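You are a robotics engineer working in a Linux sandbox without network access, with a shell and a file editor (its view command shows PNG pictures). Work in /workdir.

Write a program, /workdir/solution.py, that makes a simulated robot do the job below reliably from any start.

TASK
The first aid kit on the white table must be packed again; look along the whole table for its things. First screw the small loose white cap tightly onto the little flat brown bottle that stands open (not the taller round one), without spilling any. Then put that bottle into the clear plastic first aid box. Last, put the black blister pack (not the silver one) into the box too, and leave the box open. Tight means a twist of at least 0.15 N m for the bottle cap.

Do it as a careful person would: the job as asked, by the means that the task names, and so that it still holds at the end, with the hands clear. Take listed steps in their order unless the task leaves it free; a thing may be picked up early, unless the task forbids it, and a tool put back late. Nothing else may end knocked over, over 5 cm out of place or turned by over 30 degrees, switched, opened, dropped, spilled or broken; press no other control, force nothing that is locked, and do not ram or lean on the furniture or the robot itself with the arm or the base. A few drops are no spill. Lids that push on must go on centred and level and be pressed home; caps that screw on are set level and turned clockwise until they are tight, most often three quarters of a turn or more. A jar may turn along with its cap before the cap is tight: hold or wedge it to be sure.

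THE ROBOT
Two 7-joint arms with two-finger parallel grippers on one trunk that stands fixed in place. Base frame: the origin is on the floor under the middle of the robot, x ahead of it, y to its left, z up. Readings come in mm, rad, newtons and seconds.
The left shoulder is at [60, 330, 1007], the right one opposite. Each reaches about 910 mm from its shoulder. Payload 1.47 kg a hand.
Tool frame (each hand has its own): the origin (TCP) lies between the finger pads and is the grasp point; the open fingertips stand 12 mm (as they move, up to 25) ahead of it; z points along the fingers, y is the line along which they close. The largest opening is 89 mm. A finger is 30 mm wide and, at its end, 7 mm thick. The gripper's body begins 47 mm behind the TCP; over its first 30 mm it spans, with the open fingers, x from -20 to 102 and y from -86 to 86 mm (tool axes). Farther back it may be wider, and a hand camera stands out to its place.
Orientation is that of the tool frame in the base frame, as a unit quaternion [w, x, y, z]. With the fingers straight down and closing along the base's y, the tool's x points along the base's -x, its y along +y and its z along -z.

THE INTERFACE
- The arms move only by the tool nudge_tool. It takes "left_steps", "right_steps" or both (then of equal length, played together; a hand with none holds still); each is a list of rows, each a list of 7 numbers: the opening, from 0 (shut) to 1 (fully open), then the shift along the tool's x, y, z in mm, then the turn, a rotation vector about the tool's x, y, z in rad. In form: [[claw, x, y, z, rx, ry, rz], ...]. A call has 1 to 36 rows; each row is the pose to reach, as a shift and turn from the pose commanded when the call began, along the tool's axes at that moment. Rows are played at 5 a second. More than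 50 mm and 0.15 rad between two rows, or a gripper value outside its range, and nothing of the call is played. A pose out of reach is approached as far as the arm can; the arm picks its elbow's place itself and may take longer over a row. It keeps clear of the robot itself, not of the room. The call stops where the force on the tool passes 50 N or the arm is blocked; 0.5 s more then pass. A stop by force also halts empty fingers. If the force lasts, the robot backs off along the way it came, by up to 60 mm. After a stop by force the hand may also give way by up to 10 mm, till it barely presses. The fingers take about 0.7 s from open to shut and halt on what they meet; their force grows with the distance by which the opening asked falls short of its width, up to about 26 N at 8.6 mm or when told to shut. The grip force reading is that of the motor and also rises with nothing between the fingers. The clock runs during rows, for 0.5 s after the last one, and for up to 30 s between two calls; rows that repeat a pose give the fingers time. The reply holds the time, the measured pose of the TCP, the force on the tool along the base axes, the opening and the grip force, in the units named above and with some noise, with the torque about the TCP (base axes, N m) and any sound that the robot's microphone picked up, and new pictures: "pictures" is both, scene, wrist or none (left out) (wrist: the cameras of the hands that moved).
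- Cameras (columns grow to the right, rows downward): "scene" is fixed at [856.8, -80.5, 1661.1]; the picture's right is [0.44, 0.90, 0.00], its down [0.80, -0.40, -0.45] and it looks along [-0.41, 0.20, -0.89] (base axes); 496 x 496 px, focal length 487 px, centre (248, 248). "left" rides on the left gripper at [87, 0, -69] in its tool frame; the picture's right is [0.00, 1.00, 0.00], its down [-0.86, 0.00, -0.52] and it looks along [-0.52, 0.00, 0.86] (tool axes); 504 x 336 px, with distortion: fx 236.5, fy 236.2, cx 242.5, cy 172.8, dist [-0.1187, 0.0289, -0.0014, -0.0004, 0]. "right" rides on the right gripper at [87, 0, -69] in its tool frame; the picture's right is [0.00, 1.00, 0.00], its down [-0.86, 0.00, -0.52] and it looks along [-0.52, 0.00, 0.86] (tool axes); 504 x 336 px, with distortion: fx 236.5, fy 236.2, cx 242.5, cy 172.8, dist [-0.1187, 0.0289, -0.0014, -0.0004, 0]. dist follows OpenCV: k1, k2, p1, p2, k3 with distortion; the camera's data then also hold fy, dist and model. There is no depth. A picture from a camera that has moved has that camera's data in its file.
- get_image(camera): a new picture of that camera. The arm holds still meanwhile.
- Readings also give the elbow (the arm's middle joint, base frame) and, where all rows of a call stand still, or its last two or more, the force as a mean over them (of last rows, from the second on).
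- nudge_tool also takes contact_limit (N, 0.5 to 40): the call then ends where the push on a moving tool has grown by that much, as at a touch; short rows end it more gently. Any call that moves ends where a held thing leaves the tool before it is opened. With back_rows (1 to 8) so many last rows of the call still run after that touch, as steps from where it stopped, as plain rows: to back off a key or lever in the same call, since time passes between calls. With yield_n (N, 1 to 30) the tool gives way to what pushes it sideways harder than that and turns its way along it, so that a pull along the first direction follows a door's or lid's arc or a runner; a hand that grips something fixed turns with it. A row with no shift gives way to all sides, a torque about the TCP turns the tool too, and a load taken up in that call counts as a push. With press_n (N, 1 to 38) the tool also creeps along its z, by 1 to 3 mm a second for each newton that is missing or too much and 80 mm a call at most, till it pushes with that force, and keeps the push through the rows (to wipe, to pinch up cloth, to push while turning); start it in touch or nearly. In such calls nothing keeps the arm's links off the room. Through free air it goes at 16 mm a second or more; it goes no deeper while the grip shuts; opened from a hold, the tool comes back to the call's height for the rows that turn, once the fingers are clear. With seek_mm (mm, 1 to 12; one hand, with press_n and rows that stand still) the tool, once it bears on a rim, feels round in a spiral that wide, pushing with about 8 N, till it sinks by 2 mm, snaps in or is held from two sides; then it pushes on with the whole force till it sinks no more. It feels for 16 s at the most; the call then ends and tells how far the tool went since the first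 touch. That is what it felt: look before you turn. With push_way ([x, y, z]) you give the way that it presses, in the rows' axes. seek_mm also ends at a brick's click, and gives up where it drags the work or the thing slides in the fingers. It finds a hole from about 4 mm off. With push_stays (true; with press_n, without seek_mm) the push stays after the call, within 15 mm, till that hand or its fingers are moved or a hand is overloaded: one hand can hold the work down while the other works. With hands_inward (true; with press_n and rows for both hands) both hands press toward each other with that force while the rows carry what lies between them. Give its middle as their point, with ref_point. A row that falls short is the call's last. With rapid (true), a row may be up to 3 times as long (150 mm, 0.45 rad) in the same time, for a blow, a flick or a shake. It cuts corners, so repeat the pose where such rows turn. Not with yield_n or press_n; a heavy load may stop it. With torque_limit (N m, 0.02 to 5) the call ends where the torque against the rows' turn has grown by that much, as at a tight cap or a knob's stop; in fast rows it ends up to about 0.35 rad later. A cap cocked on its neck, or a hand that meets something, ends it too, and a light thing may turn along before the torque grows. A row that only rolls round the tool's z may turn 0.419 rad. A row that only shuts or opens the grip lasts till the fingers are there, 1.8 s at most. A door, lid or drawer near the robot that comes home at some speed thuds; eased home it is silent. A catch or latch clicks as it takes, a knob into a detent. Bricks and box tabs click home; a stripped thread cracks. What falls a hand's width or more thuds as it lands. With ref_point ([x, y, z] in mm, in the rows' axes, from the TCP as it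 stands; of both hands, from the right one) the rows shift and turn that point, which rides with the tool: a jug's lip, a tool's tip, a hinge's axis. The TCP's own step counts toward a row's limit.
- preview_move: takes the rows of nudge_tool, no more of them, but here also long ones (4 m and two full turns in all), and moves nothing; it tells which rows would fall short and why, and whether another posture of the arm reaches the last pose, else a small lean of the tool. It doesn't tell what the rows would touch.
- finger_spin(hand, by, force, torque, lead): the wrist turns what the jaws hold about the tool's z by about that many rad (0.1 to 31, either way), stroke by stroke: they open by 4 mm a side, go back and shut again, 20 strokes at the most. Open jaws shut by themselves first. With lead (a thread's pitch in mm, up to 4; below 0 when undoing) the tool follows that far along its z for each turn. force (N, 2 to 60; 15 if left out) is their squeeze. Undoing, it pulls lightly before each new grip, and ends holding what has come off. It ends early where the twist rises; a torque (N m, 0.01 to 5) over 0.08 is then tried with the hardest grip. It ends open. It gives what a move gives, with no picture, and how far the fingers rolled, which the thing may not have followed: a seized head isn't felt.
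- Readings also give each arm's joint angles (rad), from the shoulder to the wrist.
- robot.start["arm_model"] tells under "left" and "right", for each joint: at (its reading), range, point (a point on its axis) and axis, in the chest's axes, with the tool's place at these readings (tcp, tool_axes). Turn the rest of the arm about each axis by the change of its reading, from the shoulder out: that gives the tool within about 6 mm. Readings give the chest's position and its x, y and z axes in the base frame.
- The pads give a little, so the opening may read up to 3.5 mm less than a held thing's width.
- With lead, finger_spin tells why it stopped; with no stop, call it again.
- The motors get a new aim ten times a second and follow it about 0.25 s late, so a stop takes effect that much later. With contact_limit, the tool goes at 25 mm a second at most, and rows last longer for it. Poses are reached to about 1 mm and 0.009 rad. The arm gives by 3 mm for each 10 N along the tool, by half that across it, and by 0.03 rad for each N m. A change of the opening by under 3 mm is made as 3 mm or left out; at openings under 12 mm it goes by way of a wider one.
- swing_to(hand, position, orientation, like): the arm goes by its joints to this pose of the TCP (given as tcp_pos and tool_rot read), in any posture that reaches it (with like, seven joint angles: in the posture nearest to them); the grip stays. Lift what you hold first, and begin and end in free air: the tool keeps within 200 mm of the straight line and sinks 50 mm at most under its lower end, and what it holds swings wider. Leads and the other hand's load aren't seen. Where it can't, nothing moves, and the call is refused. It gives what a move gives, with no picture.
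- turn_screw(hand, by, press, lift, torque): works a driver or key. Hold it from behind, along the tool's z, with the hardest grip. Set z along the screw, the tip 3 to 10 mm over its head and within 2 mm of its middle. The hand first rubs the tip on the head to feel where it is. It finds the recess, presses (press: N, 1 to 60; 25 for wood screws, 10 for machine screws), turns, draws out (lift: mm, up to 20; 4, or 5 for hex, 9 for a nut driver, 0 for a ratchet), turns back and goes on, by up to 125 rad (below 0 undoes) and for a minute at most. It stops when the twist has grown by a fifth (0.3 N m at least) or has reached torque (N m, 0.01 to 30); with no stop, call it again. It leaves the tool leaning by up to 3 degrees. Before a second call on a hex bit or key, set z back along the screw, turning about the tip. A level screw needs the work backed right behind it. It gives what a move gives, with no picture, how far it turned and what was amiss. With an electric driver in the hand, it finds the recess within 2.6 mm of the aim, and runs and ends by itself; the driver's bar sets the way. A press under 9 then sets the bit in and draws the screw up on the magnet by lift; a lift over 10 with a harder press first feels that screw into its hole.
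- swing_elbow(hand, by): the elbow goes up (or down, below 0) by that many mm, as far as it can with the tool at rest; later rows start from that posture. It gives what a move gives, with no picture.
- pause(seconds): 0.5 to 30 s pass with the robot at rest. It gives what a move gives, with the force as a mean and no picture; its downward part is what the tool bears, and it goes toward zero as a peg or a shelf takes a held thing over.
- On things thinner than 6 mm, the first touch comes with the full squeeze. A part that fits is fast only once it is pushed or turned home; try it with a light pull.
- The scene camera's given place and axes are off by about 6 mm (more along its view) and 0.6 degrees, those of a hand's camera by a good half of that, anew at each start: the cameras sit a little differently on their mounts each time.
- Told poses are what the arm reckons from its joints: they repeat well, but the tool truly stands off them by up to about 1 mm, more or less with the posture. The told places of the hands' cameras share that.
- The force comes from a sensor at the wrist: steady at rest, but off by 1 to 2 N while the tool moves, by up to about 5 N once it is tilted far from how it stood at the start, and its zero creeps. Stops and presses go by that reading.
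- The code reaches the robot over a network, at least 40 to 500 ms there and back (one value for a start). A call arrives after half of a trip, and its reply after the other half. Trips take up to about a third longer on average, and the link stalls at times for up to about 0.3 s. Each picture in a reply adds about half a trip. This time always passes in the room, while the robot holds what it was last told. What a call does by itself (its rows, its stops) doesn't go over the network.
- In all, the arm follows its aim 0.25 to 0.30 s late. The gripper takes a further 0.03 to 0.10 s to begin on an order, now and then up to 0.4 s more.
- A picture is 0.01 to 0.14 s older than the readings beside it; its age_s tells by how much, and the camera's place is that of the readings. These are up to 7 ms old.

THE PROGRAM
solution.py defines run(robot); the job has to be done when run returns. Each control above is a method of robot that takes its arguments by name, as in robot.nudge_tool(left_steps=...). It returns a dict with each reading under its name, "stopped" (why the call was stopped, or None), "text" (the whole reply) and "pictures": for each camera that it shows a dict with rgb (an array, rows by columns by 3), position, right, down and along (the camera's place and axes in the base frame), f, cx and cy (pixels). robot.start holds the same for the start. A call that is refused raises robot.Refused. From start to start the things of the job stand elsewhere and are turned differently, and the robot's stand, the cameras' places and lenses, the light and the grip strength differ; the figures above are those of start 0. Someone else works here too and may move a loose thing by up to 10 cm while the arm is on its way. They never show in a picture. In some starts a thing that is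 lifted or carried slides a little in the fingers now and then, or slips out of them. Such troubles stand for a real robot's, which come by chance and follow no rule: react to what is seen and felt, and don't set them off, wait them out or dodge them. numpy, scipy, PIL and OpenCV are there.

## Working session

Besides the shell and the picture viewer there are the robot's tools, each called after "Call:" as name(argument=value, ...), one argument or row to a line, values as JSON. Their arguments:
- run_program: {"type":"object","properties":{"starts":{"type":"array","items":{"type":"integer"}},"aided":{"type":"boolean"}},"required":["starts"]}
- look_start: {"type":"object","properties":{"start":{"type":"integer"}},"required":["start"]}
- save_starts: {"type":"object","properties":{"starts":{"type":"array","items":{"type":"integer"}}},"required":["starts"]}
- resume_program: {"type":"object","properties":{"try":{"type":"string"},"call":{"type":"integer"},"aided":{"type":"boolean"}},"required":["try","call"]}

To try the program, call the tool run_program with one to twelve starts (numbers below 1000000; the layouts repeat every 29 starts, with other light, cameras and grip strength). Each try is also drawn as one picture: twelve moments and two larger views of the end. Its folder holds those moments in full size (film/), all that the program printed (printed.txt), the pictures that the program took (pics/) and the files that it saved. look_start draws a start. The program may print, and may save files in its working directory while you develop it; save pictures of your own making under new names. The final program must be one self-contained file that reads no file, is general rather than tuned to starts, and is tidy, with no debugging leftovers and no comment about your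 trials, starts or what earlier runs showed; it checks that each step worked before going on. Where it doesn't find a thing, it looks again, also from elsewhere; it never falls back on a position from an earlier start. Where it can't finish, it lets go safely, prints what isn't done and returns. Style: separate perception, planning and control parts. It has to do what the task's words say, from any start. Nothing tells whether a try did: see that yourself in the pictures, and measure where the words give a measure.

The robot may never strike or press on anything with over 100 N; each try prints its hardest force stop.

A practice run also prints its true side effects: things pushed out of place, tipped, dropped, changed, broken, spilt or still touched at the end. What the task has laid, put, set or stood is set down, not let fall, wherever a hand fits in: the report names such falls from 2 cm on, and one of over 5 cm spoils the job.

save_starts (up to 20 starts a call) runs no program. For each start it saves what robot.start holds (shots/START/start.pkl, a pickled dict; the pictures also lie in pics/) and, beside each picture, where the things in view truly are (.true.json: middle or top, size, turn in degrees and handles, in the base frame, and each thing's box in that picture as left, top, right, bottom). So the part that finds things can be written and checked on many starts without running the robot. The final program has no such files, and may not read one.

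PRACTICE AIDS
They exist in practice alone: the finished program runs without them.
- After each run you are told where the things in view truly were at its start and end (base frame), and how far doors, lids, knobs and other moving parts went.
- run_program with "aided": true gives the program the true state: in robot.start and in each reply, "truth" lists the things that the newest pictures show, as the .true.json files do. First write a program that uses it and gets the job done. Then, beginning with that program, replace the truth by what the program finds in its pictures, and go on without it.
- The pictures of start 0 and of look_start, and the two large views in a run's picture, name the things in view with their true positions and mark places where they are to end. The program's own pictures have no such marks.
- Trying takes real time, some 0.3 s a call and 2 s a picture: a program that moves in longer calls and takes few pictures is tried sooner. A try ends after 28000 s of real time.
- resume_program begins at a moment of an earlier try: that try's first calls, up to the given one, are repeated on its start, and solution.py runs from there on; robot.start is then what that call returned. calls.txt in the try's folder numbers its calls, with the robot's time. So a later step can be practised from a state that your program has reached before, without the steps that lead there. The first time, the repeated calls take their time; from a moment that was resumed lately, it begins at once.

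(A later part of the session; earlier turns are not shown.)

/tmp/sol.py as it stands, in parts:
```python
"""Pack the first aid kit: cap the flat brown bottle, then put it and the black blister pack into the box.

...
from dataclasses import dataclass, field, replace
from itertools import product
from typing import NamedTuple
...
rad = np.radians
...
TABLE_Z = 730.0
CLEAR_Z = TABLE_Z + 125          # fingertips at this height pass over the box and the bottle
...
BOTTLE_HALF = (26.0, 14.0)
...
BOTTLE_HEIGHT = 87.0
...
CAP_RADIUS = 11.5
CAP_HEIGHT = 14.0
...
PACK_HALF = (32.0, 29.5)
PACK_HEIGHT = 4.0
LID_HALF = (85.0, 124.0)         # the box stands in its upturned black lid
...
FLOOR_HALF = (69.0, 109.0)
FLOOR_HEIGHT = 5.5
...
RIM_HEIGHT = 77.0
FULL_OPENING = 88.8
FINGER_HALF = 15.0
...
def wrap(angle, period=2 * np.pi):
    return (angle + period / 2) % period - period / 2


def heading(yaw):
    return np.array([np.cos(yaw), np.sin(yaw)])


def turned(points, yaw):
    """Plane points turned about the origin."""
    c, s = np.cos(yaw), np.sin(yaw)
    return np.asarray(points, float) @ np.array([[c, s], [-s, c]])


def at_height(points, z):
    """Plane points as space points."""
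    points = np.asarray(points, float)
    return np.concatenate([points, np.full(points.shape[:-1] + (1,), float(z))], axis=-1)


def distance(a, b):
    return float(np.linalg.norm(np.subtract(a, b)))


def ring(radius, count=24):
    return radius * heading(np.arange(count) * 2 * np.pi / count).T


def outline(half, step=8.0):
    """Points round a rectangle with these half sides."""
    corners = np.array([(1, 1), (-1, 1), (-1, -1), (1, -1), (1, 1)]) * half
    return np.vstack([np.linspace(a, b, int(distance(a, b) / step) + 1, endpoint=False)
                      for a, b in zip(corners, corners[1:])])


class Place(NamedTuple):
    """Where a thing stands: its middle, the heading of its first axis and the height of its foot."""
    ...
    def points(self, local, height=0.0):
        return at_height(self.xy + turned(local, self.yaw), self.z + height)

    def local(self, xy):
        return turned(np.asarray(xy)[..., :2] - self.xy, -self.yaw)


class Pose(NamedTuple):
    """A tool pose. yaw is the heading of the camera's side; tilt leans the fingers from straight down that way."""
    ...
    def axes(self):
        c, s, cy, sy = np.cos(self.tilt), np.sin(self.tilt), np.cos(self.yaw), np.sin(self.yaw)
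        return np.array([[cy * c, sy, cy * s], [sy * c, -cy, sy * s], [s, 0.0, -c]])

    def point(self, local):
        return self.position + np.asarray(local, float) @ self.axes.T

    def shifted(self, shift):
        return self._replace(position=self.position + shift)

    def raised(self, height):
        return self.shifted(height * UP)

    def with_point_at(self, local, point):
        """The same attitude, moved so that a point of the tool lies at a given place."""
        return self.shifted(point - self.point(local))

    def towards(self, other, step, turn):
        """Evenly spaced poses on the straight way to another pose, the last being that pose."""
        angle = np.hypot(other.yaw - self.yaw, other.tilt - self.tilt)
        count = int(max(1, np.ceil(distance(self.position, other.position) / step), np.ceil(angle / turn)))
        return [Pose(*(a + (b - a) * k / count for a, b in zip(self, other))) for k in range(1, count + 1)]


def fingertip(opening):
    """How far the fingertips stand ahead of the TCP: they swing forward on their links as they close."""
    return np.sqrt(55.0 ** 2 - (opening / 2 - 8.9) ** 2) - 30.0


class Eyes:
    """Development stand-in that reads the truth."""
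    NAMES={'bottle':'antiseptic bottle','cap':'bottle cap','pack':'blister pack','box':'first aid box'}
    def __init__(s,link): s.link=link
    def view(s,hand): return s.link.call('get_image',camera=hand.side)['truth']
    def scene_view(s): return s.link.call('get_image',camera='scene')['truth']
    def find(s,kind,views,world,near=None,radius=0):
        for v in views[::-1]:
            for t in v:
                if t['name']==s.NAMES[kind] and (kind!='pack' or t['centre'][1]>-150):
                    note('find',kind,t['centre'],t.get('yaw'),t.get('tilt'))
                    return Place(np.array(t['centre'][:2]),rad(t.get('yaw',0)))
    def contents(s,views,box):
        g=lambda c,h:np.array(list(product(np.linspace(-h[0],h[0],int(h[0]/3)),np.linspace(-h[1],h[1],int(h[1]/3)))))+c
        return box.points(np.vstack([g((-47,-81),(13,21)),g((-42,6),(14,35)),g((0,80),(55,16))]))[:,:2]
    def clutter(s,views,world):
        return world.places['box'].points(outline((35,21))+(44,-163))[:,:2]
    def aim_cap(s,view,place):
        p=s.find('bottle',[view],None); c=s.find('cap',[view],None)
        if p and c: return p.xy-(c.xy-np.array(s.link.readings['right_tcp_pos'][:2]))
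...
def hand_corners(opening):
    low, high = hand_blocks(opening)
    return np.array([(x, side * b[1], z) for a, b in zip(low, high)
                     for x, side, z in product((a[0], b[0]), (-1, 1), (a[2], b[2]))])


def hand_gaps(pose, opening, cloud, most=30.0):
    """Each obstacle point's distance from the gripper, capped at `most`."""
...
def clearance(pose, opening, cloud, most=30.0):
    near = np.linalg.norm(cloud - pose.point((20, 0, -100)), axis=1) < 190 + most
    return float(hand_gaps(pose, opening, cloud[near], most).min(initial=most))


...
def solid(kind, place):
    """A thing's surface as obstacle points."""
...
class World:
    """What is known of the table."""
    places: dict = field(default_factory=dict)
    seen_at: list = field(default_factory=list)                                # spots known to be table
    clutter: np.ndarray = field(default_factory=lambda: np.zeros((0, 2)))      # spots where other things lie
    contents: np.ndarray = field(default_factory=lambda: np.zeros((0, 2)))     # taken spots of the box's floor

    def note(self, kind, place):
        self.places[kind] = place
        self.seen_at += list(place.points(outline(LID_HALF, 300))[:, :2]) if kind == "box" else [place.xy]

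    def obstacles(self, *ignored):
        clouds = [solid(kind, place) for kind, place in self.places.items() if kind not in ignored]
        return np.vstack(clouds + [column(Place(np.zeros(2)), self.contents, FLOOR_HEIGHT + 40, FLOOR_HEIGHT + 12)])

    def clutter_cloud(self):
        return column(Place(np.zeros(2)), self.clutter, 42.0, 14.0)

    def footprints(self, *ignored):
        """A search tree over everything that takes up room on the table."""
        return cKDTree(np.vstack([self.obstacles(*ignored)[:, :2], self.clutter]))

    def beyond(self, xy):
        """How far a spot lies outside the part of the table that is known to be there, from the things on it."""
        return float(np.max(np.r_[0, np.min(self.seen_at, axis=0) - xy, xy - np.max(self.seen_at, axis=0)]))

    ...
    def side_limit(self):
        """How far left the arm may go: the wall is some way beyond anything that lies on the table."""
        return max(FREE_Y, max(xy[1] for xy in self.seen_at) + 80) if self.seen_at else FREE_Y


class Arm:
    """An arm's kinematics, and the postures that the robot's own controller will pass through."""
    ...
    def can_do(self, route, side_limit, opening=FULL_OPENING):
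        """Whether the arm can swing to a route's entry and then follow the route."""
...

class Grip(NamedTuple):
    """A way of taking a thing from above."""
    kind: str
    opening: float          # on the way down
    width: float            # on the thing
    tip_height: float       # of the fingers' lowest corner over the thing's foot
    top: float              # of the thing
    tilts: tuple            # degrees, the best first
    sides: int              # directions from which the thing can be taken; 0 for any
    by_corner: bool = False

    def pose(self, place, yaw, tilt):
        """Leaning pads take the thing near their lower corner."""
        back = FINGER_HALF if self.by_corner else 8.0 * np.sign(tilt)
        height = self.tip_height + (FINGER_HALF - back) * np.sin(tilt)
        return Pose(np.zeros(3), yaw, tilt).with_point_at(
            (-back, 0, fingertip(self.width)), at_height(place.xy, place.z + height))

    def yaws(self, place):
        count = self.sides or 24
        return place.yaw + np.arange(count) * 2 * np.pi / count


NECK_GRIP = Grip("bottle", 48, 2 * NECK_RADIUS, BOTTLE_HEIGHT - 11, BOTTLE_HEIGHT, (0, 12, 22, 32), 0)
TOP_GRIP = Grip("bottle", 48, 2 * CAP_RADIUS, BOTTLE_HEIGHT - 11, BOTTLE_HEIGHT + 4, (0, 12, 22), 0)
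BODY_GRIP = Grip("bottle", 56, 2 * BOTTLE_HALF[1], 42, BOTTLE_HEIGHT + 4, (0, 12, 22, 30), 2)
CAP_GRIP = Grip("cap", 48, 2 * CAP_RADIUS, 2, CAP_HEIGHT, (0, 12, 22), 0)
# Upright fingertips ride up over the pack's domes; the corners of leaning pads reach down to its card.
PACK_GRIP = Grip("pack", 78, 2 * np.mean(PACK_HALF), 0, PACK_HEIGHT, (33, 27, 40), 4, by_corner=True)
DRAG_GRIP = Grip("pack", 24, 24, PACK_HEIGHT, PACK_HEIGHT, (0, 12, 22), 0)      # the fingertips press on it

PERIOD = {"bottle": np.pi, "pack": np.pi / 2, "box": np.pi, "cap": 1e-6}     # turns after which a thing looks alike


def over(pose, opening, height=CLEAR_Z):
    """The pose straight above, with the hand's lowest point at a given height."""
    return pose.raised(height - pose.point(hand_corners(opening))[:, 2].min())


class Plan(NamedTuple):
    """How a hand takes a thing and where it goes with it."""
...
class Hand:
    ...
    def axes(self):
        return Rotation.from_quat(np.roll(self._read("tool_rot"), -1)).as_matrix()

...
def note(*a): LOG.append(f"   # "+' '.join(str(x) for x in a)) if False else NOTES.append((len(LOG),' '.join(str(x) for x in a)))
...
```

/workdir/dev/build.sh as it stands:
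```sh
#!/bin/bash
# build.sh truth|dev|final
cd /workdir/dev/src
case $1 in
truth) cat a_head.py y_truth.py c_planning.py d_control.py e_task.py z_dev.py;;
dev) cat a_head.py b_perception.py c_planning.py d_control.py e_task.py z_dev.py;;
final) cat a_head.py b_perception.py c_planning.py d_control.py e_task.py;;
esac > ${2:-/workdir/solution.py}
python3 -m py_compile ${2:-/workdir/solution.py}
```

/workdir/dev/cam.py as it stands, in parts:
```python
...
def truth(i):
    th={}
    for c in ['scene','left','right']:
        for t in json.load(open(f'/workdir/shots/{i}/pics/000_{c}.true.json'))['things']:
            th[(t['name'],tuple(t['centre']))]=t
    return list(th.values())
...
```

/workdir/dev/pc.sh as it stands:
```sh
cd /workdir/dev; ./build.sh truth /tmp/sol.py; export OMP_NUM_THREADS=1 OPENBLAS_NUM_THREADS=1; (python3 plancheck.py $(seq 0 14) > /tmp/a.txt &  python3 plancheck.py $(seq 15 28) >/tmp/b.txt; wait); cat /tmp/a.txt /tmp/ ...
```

```bash
cd /workdir/dev/src; cp -r . /workdir/dev/src_v1; python3 - <<'E'
s=open('c_planning.py').read()
head=s[:s.index('class Grip(NamedTuple):')]
head=head.replace('''    contents: np.ndarray = field(default_factory=lambda: np.zeros((0, 2)))     # taken spots of the box's floor
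''','''    contents: np.ndarray = field(default_factory=lambda: np.zeros((0, 2)))     # taken spots of the box's floor
    edge: Place = None                                                         # the table's front edge, facing inward
''')
new='''class Grip(NamedTuple):
    """A way of taking a thing from above."""
    kind: str
    opening: float          # on the way down
    width: float            # on the thing
    bite: float             # by how much the opening asked for falls short of that
    tip_height: float       # of the fingers' lowest corner over the thing's foot
    top: float              # of the thing
    tilts: tuple            # degrees, the best first
    turns: tuple            # of the hand against the thing, in degrees
    ahead: float = 0.0      # of the thing's middle from the fingers' middle

    def pose(self, place, yaw, tilt):
        """Leaning pads take the thing near their lower corner."""
        back = 8.0 * np.sign(tilt)
        height = self.tip_height + (FINGER_HALF - back) * np.sin(tilt)
        return Pose(np.zeros(3), yaw, tilt).with_point_at(
            (-back, 0, fingertip(self.width)), at_height(place.xy - self.ahead * heading(yaw), place.z + height))


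ANY_TURN = tuple(range(0, 360, 15))
# A thing may slide in the fingers, so each is taken deep between the pads wherever there is room for that.
FACE_GRIP = Grip("bottle", 54, 2 * BOTTLE_HALF[1], 4, 34, BOTTLE_HEIGHT + 4, (0, 12, 22, 30), (0, 180))
SIDE_GRIP = FACE_GRIP._replace(opening=76, width=2 * BOTTLE_HALF[0], turns=(90, 270))
BODY_GRIPS = (FACE_GRIP, FACE_GRIP._replace(tip_height=44), SIDE_GRIP, SIDE_GRIP._replace(tip_height=44))
CAP_GRIP = Grip("cap", 48, 2 * CAP_RADIUS, 2 * CAP_RADIUS, 2, CAP_HEIGHT, (0, 12, 22), ANY_TURN)
# The pack is too flat for that as it lies. It is slid part way over the table's edge, where the fingers reach below it.
DRAG_GRIP = Grip("pack", 24, 24, 0, PACK_HEIGHT, PACK_HEIGHT, (0, 12, 22), ANY_TURN)
PACK_INSET = 7.5            # of the overhanging pack's middle from the edge
PACK_GRIP = Grip("pack", FULL_OPENING, sum(PACK_HALF), 4, -17, PACK_HEIGHT, (0,), (0,), PACK_INSET + FINGER_HALF + 2.5)

PERIOD = {"bottle": np.pi, "pack": np.pi / 2, "box": np.pi, "cap": 1e-6}     # turns after which a thing looks alike
LOW_LIFT = 5.0
SLIDE_ROOM = 24.0           # left under a carried thing where it passes over something


def over(pose, opening, height=CLEAR_Z):
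    """The pose straight above, with the hand's lowest point at a given height."""
    return pose.raised(height - pose.point(hand_corners(opening))[:, 2].min())


def along(poses, step=15.0):
    return [pose for start, end in zip(poses, poses[1:]) for pose in start.towards(end, step, step / 80)]


class Plan(NamedTuple):
    """How a hand takes a thing and where it goes with it."""
    side: str
    grip: Grip
    place: Place            # of the thing
    grasp: Pose
    lift: float = 0.0
    onward: tuple = ()      # poses after the lift; at the last one the thing stands at its goal
    goal: Place = None

    def approach(self):
        """The poses from which the hand looks on its way in: well clear, and just short of the thing."""
        return [over(self.grasp, self.grip.opening),
                over(self.grasp, self.grip.opening, self.place.z + self.grip.top + 9)]

    def route(self):
        route = [self.approach()[0], self.grasp, self.grasp.raised(self.lift), *self.onward]
        return route + [over(route[-1], self.grip.opening)] if self.goal else route

    def refuge(self):
        """A pose from which the thing can be set down again on bare table."""
        return self.grasp.raised(self.lift)

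    def adjusted(self, place):
        """The same plan for a slightly different place of the thing; None if that differs too much."""
        turn = wrap(place.yaw - self.place.yaw, PERIOD[self.grip.kind])
        if distance(place.xy, self.place.xy) > 12 or abs(turn) > rad(12):
            return None
        xy = place.xy + turned(self.grasp.position[:2] - self.place.xy, turn)
        grasp = Pose(np.r_[xy, self.grasp.position[2]], self.grasp.yaw + turn, self.grasp.tilt)
        return self._replace(place=self.place._replace(xy=place.xy, yaw=self.place.yaw + turn), grasp=grasp)


class HoldPlan(Plan):
    """The left hand's hold on the bottle: from the side and leaning, to leave the neck free for the right hand."""

    @classmethod
    def at(cls, place):
        position = at_height(place.xy + 25 * heading(place.yaw), place.z + 51)
        return cls("left", FACE_GRIP._replace(bite=12), place, Pose(position, place.yaw, rad(-45)))

    def approach(self):
        return [self.grasp.shifted(-back * self.grasp.axes[:, 2]) for back in (110, 50)]


class EdgePlan(Plan):
    """The grasp on the pack's overhanging end; the fingers keep their distance from the table's edge."""

    def refuge(self):
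        return self.onward[0]

    def adjusted(self, place):
        inward, aside = Place(self.place.xy, self.grasp.yaw).local(place.xy)
        if not overhangs(inward + PACK_INSET, place.yaw - self.grasp.yaw) or abs(aside) > 12:
            return None
        shift = turned((0, aside), self.grasp.yaw)
        return self._replace(place=self.place._replace(xy=self.place.xy + shift), grasp=self.grasp.shifted(np.r_[shift, 0]))


def overhangs(inset, turn):
    """Whether the pack lies far enough over the table's edge, and square enough, to be taken."""
    return inset < PACK_INSET + 4.5 and abs(wrap(turn, PERIOD["pack"])) < rad(8)


class Berth(NamedTuple):
    """A place for the pack in the box, with the hand's pose there and the room round both."""
    goal: Place
    release: Pose
    room: float = 0.0

    def gaps(self, cloud):
        """Each obstacle point's distance from the opened hand or from the pack's way down."""
        beside = np.maximum(np.abs(self.goal.local(cloud)) - max(PACK_HALF), 0)
        return np.minimum(hand_gaps(self.release, PACK_GRIP.width + 10, cloud), np.linalg.norm(beside, axis=1))


HOLD_YAW = rad(120)
STROKE = (HOLD_YAW - rad(140), HOLD_YAW - rad(220))      # the right hand's yaws that keep it clear of the left


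def cap_pose(xy, height, yaw=STROKE[0]):
    """The right hand's pose with the foot of the held cap at a height over the table."""
    return CAP_GRIP.pose(Place(xy, z=TABLE_Z + height), yaw, 0.0)


def first(items):
    return next(filter(None, items), None)


class Planner:
    """Chooses grasps, places and routes that the arms can follow without touching anything."""

    def __init__(self, arms, world):
        self.arms, self.world = arms, world

    # ---- for any thing ----

    def _arm_can(self, side, route, opening=FULL_OPENING):
        return self.arms[side].can_do(route, self.world.side_limit(), opening)

    def _rooms(self, plan, poses):
        """The room round the hand and the thing that it holds, at each of some poses."""
        kind = plan.grip.kind
        others = np.vstack([self.world.obstacles(kind), self.world.clutter_cloud()])
        tree, load = cKDTree(others), (solid(kind, plan.place) - plan.grasp.position) @ plan.grasp.axes
        return (min(clearance(pose, plan.grip.width, others), tree.query(pose.point(load))[0].min()) for pose in poses)

    def _doable(self, plan):
        way = along([plan.grasp.raised(plan.lift), *plan.onward[:-1]]) if plan.goal else []
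        return all(room > 4 for room in self._rooms(plan, way)) and self._arm_can(plan.side, plan.route(), plan.grip.opening)

    def _best(self, rated, most=150):
        """The cheapest of (cost, plan) pairs that can be carried out."""
        return next((plan for _, plan in sorted(rated, key=lambda pair: pair[0])[:most] if self._doable(plan)), None)

    def _within_reach(self, side, pose):
        return distance(pose.point((0, 0, -300))[:2], self.arms[side].base) < 745

    def _grasps(self, grip, sides, place=None, also=np.zeros((0, 3))):
        """(cost, plan) for each way of taking a thing that touches nothing else."""
        place, rated = place or self.world.places[grip.kind], []
        obstacles, clutter = np.vstack([self.world.obstacles(grip.kind), also]), self.world.clutter_cloud()
        for side, (rank, tilt), turn in product(sides, enumerate(grip.tilts), grip.turns):
            azimuth = self.arms[side].azimuth(place.xy)
            twist = wrap(place.yaw + rad(turn) - azimuth)
            grasp = grip.pose(place, azimuth + twist, rad(tilt))
            room = clearance(grasp, grip.opening, obstacles)
            if room > 5 and self._within_reach(side, grasp):
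                cost = (8 * rank + 3 * abs(twist) + distance(place.xy, self.arms[side].base) / 20
                        - min(room, 20) - 3 * clearance(grasp, grip.opening, clutter, 10))
                rated.append((cost, Plan(side, grip, place, grasp)))
        return rated

    def _free_spots(self, near, room, kind):
        """Spots of bare table with this much room round them, the nearest first."""
        spots = np.array(list(product(np.arange(-300, 301, 15), repeat=2))) + near
        spots = spots[self.world.footprints(kind).query(spots)[0] > room]
        return sorted((spot for spot in spots if self.world.beyond(spot) < 45),
                      key=lambda spot: distance(spot, near) + self.world.beyond(spot))

    def _low_ways(self, kind, goal):
        """Ways over bare table to a goal, as their corners: from roomy ones to narrow ones."""
        start, taken = self.world.places[kind].xy, self.world.footprints(kind)

        def free(a, b, room):
            spots = np.linspace(a, b, 40)
            leaving = taken.query(start)[0] - 2 + np.linalg.norm(spots - start, axis=1) / 4
            return np.all(taken.query(spots)[0] >= np.minimum(np.minimum(room, leaving), taken.query(goal)[0] - 2))

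        for room in (55, 80, 40):
            if free(start, goal, room):
                yield []
            else:
                corners = [spot for spot in self._free_spots((start + goal) / 2, room, kind)
                           if free(start, spot, room) and free(spot, goal, room)]
                if corners:
                    yield [min(corners, key=lambda spot: distance(start, spot) + distance(spot, goal))]

    def _releases(self, grasps, goal, least_room=4):
        """(cost, plan, pose) for each pose in which a grasp sets its thing down, as it stood, at a goal."""
        obstacles = self.world.obstacles(grasps[0][1].grip.kind) if grasps else None
        for cost, plan in grasps:
            grip, period = plan.grip, PERIOD[plan.grip.kind]
            least = wrap(goal.yaw - plan.place.yaw, period)
            for turn in (least, least - np.copysign(period, least)):
                release = grip.pose(goal, plan.grasp.yaw + turn, plan.grasp.tilt)
                room = clearance(release, grip.width + 10, obstacles) if self._within_reach(plan.side, release) else 0
                if room > least_room:
                    yield cost + 4 * abs(turn) - min(room, 15), plan._replace(goal=goal), release

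    def _low_carry(self, grasps, goal, lift):
        """Move a thing just over the table, turning it on the way or at the goal."""
        for corners in self._low_ways(grasps[0][1].grip.kind, goal.xy) if grasps else ():
            rated = []
            for (cost, plan, release), late in product(self._releases(grasps, goal), (False, True)):
                yaw = plan.grasp.yaw if late else (plan.grasp.yaw + release.yaw) / 2
                way = [plan.grip.pose(Place(xy), yaw, release.tilt) for xy in corners + late * [goal.xy]] + [release]
                onward = (*(pose.raised(lift) for pose in way), release)
                rated.append((cost + late, plan._replace(lift=lift, onward=onward)))
            plan = self._best(rated)
            if plan:
                return plan
        return None

    def _high_carry(self, plan, low, release, height):
        """Stay low for as long as the table is bare, then rise by a height, go across and come down."""
        way = along([low, release.raised(low.position[2] - release.position[2])])
        roomy = list(takewhile(lambda pair: pair[1] > 29, zip(way, self._rooms(plan, way))))
        foot = roomy[-1][0] if roomy else low
        top = foot.raised(height)
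        return plan._replace(onward=(low, foot, top, release.raised(top.position[2] - release.position[2]), release))

    def _over_the_rim(self, grasps, goal, least_room=4):
        return self._best([(cost, self._high_carry(plan._replace(lift=LOW_LIFT), plan.grasp.raised(LOW_LIFT), release,
                                                   RIM_HEIGHT + SLIDE_ROOM - LOW_LIFT))
                           for cost, plan, release in self._releases(grasps, goal, least_room)])

    def shift(self, grips, goal):
        """Move a thing across the table: just over it where the way is free, else over what lies between."""
        return (first(self._low_carry(self._grasps(grip, self.arms), goal, LOW_LIFT) for grip in grips)
                or first(self._over_the_rim(self._grasps(grip, self.arms), goal) for grip in grips))

    def nearer_spot(self, kind, side):
        """A roomy spot where a thing is within easy reach of a hand."""
        base, place = self.arms[side].base, self.world.places[kind]
        spots = self._free_spots(base + (place.xy - base) * min(1, 560 / distance(place.xy, base)), 90, kind)
        return first(Place(spot, place.yaw) for spot in spots if distance(spot, place.xy) > 30)

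    # ---- for the capping ----

    def is_station(self, place):
        """Whether both hands can work on the bottle at this place."""
        hold = HoldPlan.at(place)
        others = np.vstack([self.world.obstacles("bottle"), self.world.clutter_cloud()])
        strokes = [cap_pose(place.xy, BOTTLE_HEIGHT + 40)] + [cap_pose(place.xy, 76, yaw) for yaw in STROKE]
        return (abs(place.yaw - HOLD_YAW) < rad(8) and clearance(hold.grasp, hold.grip.opening, others) > 10
                and self._arm_can("left", hold.route()) and self._arm_can("right", strokes))

    def station(self):
        """A place for the bottle where it can be held and capped, with room to pick up the cap."""
        between_hands = (self.arms["left"].base + self.arms["right"].base) / 2 + (510, -20)
        cap = self.world.places.get("cap")
        for spot in self._free_spots(between_hands, 60, "bottle")[:200]:
            clear_of_cap = not cap or min(distance(spot + k * heading(HOLD_YAW), cap.xy) for k in (0, 70, 140)) > 105
            if clear_of_cap and self.is_station(Place(spot, HOLD_YAW)):
                return Place(spot, HOLD_YAW)
        return None

    def fetch_cap(self, hold):
        """The right hand takes the cap, upright, and brings it over the held bottle."""
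        holder = hold.grasp.point(np.vstack([hand_corners(hold.grip.width), at_height(ring(45), -70)]))
        lift = BOTTLE_HEIGHT + 35
        above = cap_pose(hold.place.xy, lift)
        return self._best([(cost + 6 * abs(plan.grasp.yaw - above.yaw), plan._replace(lift=lift, onward=(above,)))
                           for cost, plan in self._grasps(CAP_GRIP._replace(tilts=(0,)), ["right"], also=holder)])

    # ---- for the box ----

    def _in_box(self, *ignored):
        obstacles = self.world.obstacles(*ignored)
        return obstacles[np.all(np.abs(self.world.places["box"].local(obstacles)) < LID_HALF, axis=1)]

    def _floor_places(self, half, turns, obstacles):
        """(room, place) for each place on the box's floor where a thing fits, square with the walls."""
        box, taken = self.world.places["box"], cKDTree(obstacles[:, :2])
        footprint = np.array(list(product(*(np.linspace(-h, h, 9) for h in half))))
        spots = box.points(list(product(*(np.arange(-h + 20, h - 19, 3) for h in FLOOR_HALF))))[:, :2]
        places = [Place(xy, wrap(box.yaw, np.pi) + rad(turn), box.z + FLOOR_HEIGHT) for xy in spots for turn in turns]
        rooms = [taken.query(place.points(footprint)[:, :2])[0].min() for place in places]
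        return [(room, place) for room, place in zip(rooms, places) if room > 3]

    def _berths(self):
        """The pack's berths, the roomiest first. The fingertips come to stand on the box's floor."""
        obstacles, berths = self._in_box("pack"), []
        for _, goal in self._floor_places((max(PACK_HALF),) * 2, (0, 90, -90), obstacles):
            for tilt in (0, 10):
                berth = Berth(goal, PACK_GRIP._replace(tip_height=0).pose(goal, goal.yaw, rad(tilt)))
                if distance(berth.release.point((0, 0, -300))[:2], self.arms["left"].base) < 715:
                    berths.append(berth._replace(room=berth.gaps(obstacles).min() - tilt / 10))
                    break
        return sorted((berth for berth in berths if berth.room > 1), key=lambda berth: -berth.room)

    def stow_bottle(self):
        """The left hand stands the bottle in the box, where it leaves room for the pack."""
        places = self._floor_places(BOTTLE_HALF, (0, 90), self._in_box("bottle"))
        if not places:
            return None
        rooms, goals = map(list, zip(*places))
        clouds = np.array([solid("bottle", goal) for goal in goals])
        spared = np.zeros(len(goals))
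        for berth in self._berths()[:200]:
            unsure = np.flatnonzero((spared < min(berth.room, 12))
                                    & (np.linalg.norm(clouds.mean(axis=1)[:, :2] - berth.goal.xy, axis=1) > 55))
            gaps = berth.gaps(clouds[unsure].reshape(-1, 3)).reshape(len(unsure), clouds.shape[1]).min(axis=1)
            spared[unsure] = np.maximum(spared[unsure], np.minimum(gaps, berth.room))
        grasps = [self._grasps(grip, ["left"]) for grip in BODY_GRIPS]
        order = np.argsort(-np.minimum(spared, rooms) - spared / 10)
        for least in (7, 5, 3):
            for options in grasps:
                fitting = (goals[k] for k in order if min(spared[k], rooms[k]) > least
                           and first(self._releases(options, goals[k], least)))
                plan = first(self._over_the_rim(options, goal, least) for goal in islice(fitting, 6))
                if plan:
                    return plan
        return None

    # ---- for the pack ----

    def _edge_spots(self, inset=PACK_INSET):
        """Places along the table's edge, the nearest to the pack first."""
        edge = self.world.edge
        aside = edge.local(self.world.places["pack"].xy)[1]
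        for shift in sorted(range(-450, 101, 15), key=abs):
            place = Place(edge.points((inset, aside + shift))[:2], edge.yaw)
            if place.xy[1] < self.world.side_limit() - 105:
                yield place

    def edge_touch(self):
        """Poses in which the left hand's fingers, hanging in front of the table, go to meet its edge."""
        things = np.vstack([self.world.obstacles(), self.world.clutter_cloud()])
        for spot in self._edge_spots():
            grasp = PACK_GRIP._replace(width=DRAG_GRIP.width).pose(spot, spot.yaw, 0.0)
            way = [grasp.shifted(np.r_[inward * heading(spot.yaw), 0]) for inward in (-12, 14)]
            if (clearance(way[1], DRAG_GRIP.width, things) > 10
                    and self._arm_can("left", [over(way[0], DRAG_GRIP.width), *way], DRAG_GRIP.width)):
                return way
        return None

    def _edge_grasp(self, spot):
        grasp = PACK_GRIP.pose(spot, spot.yaw, 0.0)
        lift = LOW_LIFT - PACK_GRIP.tip_height
        inboard = grasp.shifted(np.r_[55 * heading(spot.yaw), lift])
        plan = EdgePlan("left", PACK_GRIP, spot, grasp, lift, (inboard,))
        roomy = min(self._rooms(plan, [grasp, inboard])) > 8
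        return plan if roomy and self._arm_can("left", plan.route()) else None

    def drag_pack(self):
        """Slide the pack under the fingertips to a place at the table's edge where the left hand can take it."""
        start = self.world.places["pack"]
        turn = wrap(self.world.edge.yaw - start.yaw, PERIOD["pack"])
        for spot in islice(filter(self._edge_grasp, self._edge_spots()), 4):
            if abs(spot.local(start.xy)[1]) > 60:        # a long way along the edge ends well inside it
                spot = spot._replace(xy=spot.points((35, 0))[:2])
            # The fingertips press on the half that stays over the table.
            press = start._replace(xy=start.xy + 8 * heading(spot.yaw - turn))
            goal = Place(spot.points((8, 0))[:2], start.yaw + turn)
            grasps = [(cost, plan._replace(place=press)) for cost, plan in self._grasps(DRAG_GRIP, ["left"], press)]
            plan = self._low_carry(grasps, goal, 0.0)
            if plan and abs(plan.onward[-1].yaw - plan.grasp.yaw - turn) < 0.01:
                return plan._replace(place=start, goal=spot)
        return None

    def stow_pack(self):
        """The left hand takes the overhanging pack, carries it over the rim and the bottle, and lays it in the box."""
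        pack, edge = self.world.places["pack"], self.world.edge
        inset, aside = edge.local(pack.xy)
        plan = self._edge_grasp(Place(edge.points((PACK_INSET, aside))[:2], edge.yaw))
        if plan is None or not overhangs(inset, pack.yaw - edge.yaw):
            return None
        height = FLOOR_HEIGHT + FACE_GRIP.top + 12 - LOW_LIFT
        return self._best([(-berth.room, self._high_carry(plan._replace(goal=berth.goal), plan.refuge(), berth.release, height))
                           for berth in self._berths()[:40]])
'''
open('c_planning.py','w').write(head+new)
a=open('a_head.py').read().replace('from itertools import product','from itertools import islice, product, takewhile'); open('a_head.py','w').write(a)
E
cat > /workdir/dev/plancheck.py <<'E'
import sys,time; sys.path[:0]=['/tmp','/workdir/dev']
from sol import *
import cam
D=np.degrees
def desc(p): return None if p is None else f"{p.side[0]} w{p.grip.width:.0f}/{p.grip.tip_height:.0f} y{D(p.grasp.yaw):.0f} t{D(p.grasp.tilt):.0f}"+(f">y{D(p.onward[-1].yaw):.0f}"+(f" t{D(p.onward[-1].tilt):.0f}" if p.onward[-1].tilt!=p.grasp.tilt else '')+f" n{len(p.onward)}" if p.onward else '')
G=lambda c,h:np.array(list(product(np.linspace(-h[0],h[0],int(h[0]/3)),np.linspace(-h[1],h[1],int(h[1]/3)))))+c
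def world(i):
    T=cam.truth(i); w=World(); N={'bottle':'antiseptic bottle','cap':'bottle cap','pack':'blister pack','box':'first aid box'}
    for k in('box','bottle','pack','cap'):
        t=[t for t in T if t['name']==N[k] and 'centre' in t and (k!='pack' or t['centre'][1]>-150)]
        w.note(k,Place(np.array(t[0]['centre'][:2]),rad(t[0].get('yaw',0))) if t else Place(w.places['box'].xy+(-126,-321)))
    w.clutter=w.places['box'].points(outline((35,21))+(44,-163))[:,:2]; w.edge=Place(w.places['box'].xy+(-235,0),0.); return w
R=lambda v:'(%d,%d)'%tuple(np.round(v))
if __name__=='__main__':
  for i in map(int,sys.argv[1:]) if sys.argv[1:] else range(29):
    t0=time.time(); S=cam.start(i); arms={s:Arm(S,s) for s in('left','right')}; w=world(i); P=Planner(arms,w); box=w.places['box']
    st=P.station(); out=[str(i),R(box.xy),'W',st and R(st.xy)]
    if st:
        out+=['|',desc(P.shift(BODY_GRIPS,st))]; w.note('bottle',st); out+=['| cap',bool(P.fetch_cap(HoldPlan.at(st)))]; del w.places['cap']
        w.contents=box.points(np.vstack([G((-47,-81),(13,21)),G((-42,6),(14,35)),G((0,80),(55,16))]))[:,:2]; t1=time.time(); p=P.stow_bottle(); out+=['| B',desc(p),'%.0fs'%(time.time()-t1)]
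        if p:
            out+=[R(box.local(p.goal.xy)),round(clearance(p.onward[-1],p.grip.width+10,w.obstacles('bottle')))]; w.note('bottle',p.goal); out+=['| T',bool(P.edge_touch())]
            for k in range(3):
                p=P.stow_pack()
                if p: break
                q=P.drag_pack(); out+=['| D',desc(q)]
                if not q: break
                out+=[R(box.local(q.goal.xy))]; w.note('pack',q.goal)
            out+=['| P',desc(p)]
            if p: out+=[R(box.local(p.goal.xy)),round(Berth(p.goal,p.onward[-1]).gaps(w.obstacles('pack')).min())]
    print(*out,'%.0fs'%(time.time()-t0),flush=True)
E
cd /workdir/dev; ./pc.sh 2>&1 | sed 's/l w24\/4 //g; s/l w62\/-17 //; s/True/+/g'
```

```text
0 (736,211) W (585,-5) | r w28/34 y77 t0>y120 n2 | cap + | B l w28/34 y-60 t12>y1 n5 5s (38,-74) 3 | T + | D y-7 t0>y0 n2 (-226,115) | P y0 t0>y1 n5 (20,1) 6 6s
1 (686,261) W (555,55) | r w28/34 y58 t0>y120 n2 | cap + | B l w28/34 y-60 t0>y1 n5 5s (38,-74) 3 | T + | D y13 t0>y-30 n2 (-225,136) | P y0 t0>y1 n5 (20,1) 6 6s
2 (736,211) W (555,-20) | l w28/34 y-73 t0>y-60 n2 | cap + | B l w28/34 y-60 t12>y1 n5 5s (38,-74) 3 | T + | D y11 t0>y45 n2 (-224,184) | P y0 t0>y1 n5 (20,1) 6 6s
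3 (736,211) W (555,-20) | r w28/34 y59 t0>y120 n3 | cap + | B l w28/34 y-60 t12>y1 n5 5s (38,-74) 3 | T + | D y7 t0>y15 n2 (-224,190) | P y0 t0>y1 n5 (20,1) 6 7s
4 (636,211) W (585,-35) | r w52/34 y15 t12>y30 n2 | cap + | B l w28/34 y-60 t0>y1 n5 5s (38,-74) 3 | T + | D y13 t0>y15 n2 (-192,34) | D y-45 t0>y-45 n2 (-227,35) | P y0 t0>y1 n5 (20,1) 6 9s
5 (686,211) W (540,-5) | l w28/34 y-26 t0>y-60 n2 | cap + | B l w28/34 y-60 t0>y1 n5 6s (38,-74) 3 | T + | D y-15 t0>y-45 n2 (-227,55) | P y0 t0>y1 n5 (20,1) 6 7s
6 (736,211) W (585,-5) | r w28/34 y52 t0>y120 n2 | cap + | B l w28/34 y-60 t12>y1 n5 5s (38,-74) 3 | T + | D y-6 t0>y15 n2 (-227,33) | P y0 t0>y1 n5 (20,1) 6 6s
7 (686,211) W (555,-5) | r w28/34 y53 t0>y120 n3 | cap + | B l w28/34 y-60 t0>y1 n5 6s (38,-74) 3 | T + | D y24 t0>y60 n2 (-226,113) | P y0 t0>y1 n5 (20,1) 6 7s
8 (786,211) W (570,-20) | l w28/34 y52 t0>y120 n2 | cap + | B l w28/34 y-60 t22>y1 n5 4s (38,-71) 3 | T + | D y13 t0>y-15 n2 (-224,189) | P y0 t0>y1 t10 n5 (17,1) 5 5s
9 (536,211) W (495,-35) | r w28/34 y-13 t0>y-60 n2 | cap + | B l w28/34 y-60 t0>y1 n5 6s (38,-74) 3 | T + | D y16 t0>y45 n2 (-195,-135) | D y-45 t0>y-45 n2 (-230,-134) | P y0 t0>y1 n5 (20,1) 6 8s
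10 (786,261) W (570,-5) | r w28/34 y63 t0>y120 n2 | cap + | B l w28/34 y-60 t22>y1 n5 4s (38,-71) 3 | T + | D y8 t0>y-15 n2 (-224,191) | P y0 t0>y1 t10 n5 (17,1) 5 5s
11 (736,211) W (555,-20) | l w28/34 y-108 t0>y-60 n2 | cap + | B l w28/34 y-60 t12>y1 n5 5s (38,-74) 3 | T + | D y-3 t0>y-30 n2 (-225,158) | P y0 t0>y1 n5 (20,1) 6 6s
12 (636,211) W (585,-35) | l w52/34 y2 t0>y30 n3 | cap + | B l w28/34 y-60 t0>y1 n5 5s (38,-74) 3 | T + | D y16 t0>y45 n2 (-192,23) | D y-45 t0>y-45 n2 (-227,24) | P y0 t0>y1 n5 (20,1) 6 7s
13 (736,211) W (570,-5) | r w28/34 y31 t0>y120 n2 | cap + | B l w28/34 y-60 t12>y1 n5 5s (38,-74) 3 | T + | D y-4 t0>y-30 n2 (-226,100) | P y0 t0>y1 n5 (20,1) 6 6s
14 (786,211) W (570,-20) | r w28/34 y69 t0>y120 n3 | cap + | B l w28/34 y-60 t22>y1 n5 4s (38,-71) 3 | T + | D y17 t0>y45 n2 (-225,140) | P y0 t0>y1 t10 n5 (17,1) 5 5s
15 (736,211) W (570,-5) | l w28/34 y-52 t0>y-60 n2 | cap + | B l w28/34 y-60 t12>y1 n5 7s (38,-74) 3 | T + | D y7 t0>y30 n2 (-224,185) | P y0 t0>y1 n5 (20,1) 6 9s
16 (786,211) W (585,-20) | l w28/34 y-59 t22>y-60 n2 | cap + | B l w28/34 y-60 t22>y1 n5 4s (38,-71) 3 | T + | D y-4 t0>y-0 n2 (-226,95) | P y0 t0>y1 t10 n5 (17,1) 5 5s
17 (786,211) W (585,-20) | l w28/34 y34 t0>y120 n2 | cap + | B l w28/34 y-60 t22>y1 n5 4s (38,-71) 3 | T + | D y32 t0>y75 n2 (-225,127) | P y0 t0>y1 t10 n5 (17,1) 5 5s
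18 (686,211) W (555,-5) | l w28/34 y38 t0>y120 n2 | cap + | B l w28/34 y-60 t0>y1 n5 6s (38,-74) 3 | T + | D y14 t0>y-15 n2 (-225,170) | P y0 t0>y1 n5 (20,1) 6 7s
19 (736,211) W (585,-5) | r w28/34 y-36 t0>y-60 n3 | cap + | B l w28/34 y-60 t12>y1 n5 4s (38,-74) 3 | T + | D y24 t0>y15 n2 (-225,124) | P y0 t0>y1 n5 (20,1) 6 6s
20 (736,261) W (600,55) | l w52/34 y19 t0>y30 n3 | cap + | B l w28/34 y-60 t12>y1 n5 5s (38,-74) 3 | T + | D y-22 t0>y-45 n2 (-225,164) | P y0 t0>y1 n5 (20,1) 6 6s
21 (736,211) W (585,-5) | r w28/34 y60 t30>y-60 n3 | cap + | B l w28/34 y-60 t12>y1 n5 5s (38,-74) 3 | T + | D y3 t0>y45 n2 (-226,98) | P y0 t0>y1 n5 (20,1) 6 7s
22 (686,211) W (555,-5) | l w28/34 y19 t0>y-60 n2 | cap + | B l w28/34 y-60 t0>y1 n5 4s (38,-74) 3 | T + | D y4 t0>y-30 n2 (-225,167) | P y0 t0>y1 n5 (20,1) 6 6s
23 (736,211) W (600,-5) | r w28/34 y-70 t0>y-60 n3 | cap + | B l w28/34 y-60 t12>y1 n5 4s (38,-74) 3 | T + | D y79 t12>y105 n2 (-224,191) | P y0 t0>y1 n5 (20,1) 6 6s
24 (736,261) W (570,40) | l w28/34 y24 t0>y-60 n2 | cap + | B l w28/34 y-60 t12>y1 n5 5s (38,-74) 3 | T + | D y-2 t0>y0 n2 (-227,45) | P y0 t0>y1 n5 (20,1) 6 7s
25 (736,211) W (570,-5) | l w28/34 y-1 t0>y-60 n2 | cap + | B l w28/34 y-60 t12>y1 n5 4s (38,-74) 3 | T + | D y-26 t0>y-60 n2 (-224,189) | P y0 t0>y1 n5 (20,1) 6 5s
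26 (686,211) W (555,-5) | l w28/34 y4 t0>y-60 n2 | cap + | B l w28/34 y-60 t0>y1 n5 5s (38,-74) 3 | T + | D y7 t0>y45 n2 (-225,171) | P y0 t0>y1 n5 (20,1) 6 6s
27 (736,211) W (570,-5) | l w28/34 y-21 t0>y-60 n2 | cap + | B l w28/34 y-60 t12>y1 n5 5s (38,-74) 3 | T + | D y-2 t0>y0 n2 (-226,93) | P y0 t0>y1 n5 (20,1) 6 6s
28 (686,211) W (555,-5) | r w28/34 y25 t0>y-60 n3 | cap + | B l w28/34 y-60 t0>y1 n5 5s (38,-74) 3 | T + | D y-51 t0>y-90 n2 (-224,184) | P y0 t0>y1 n5 (20,1) 6 6s
```

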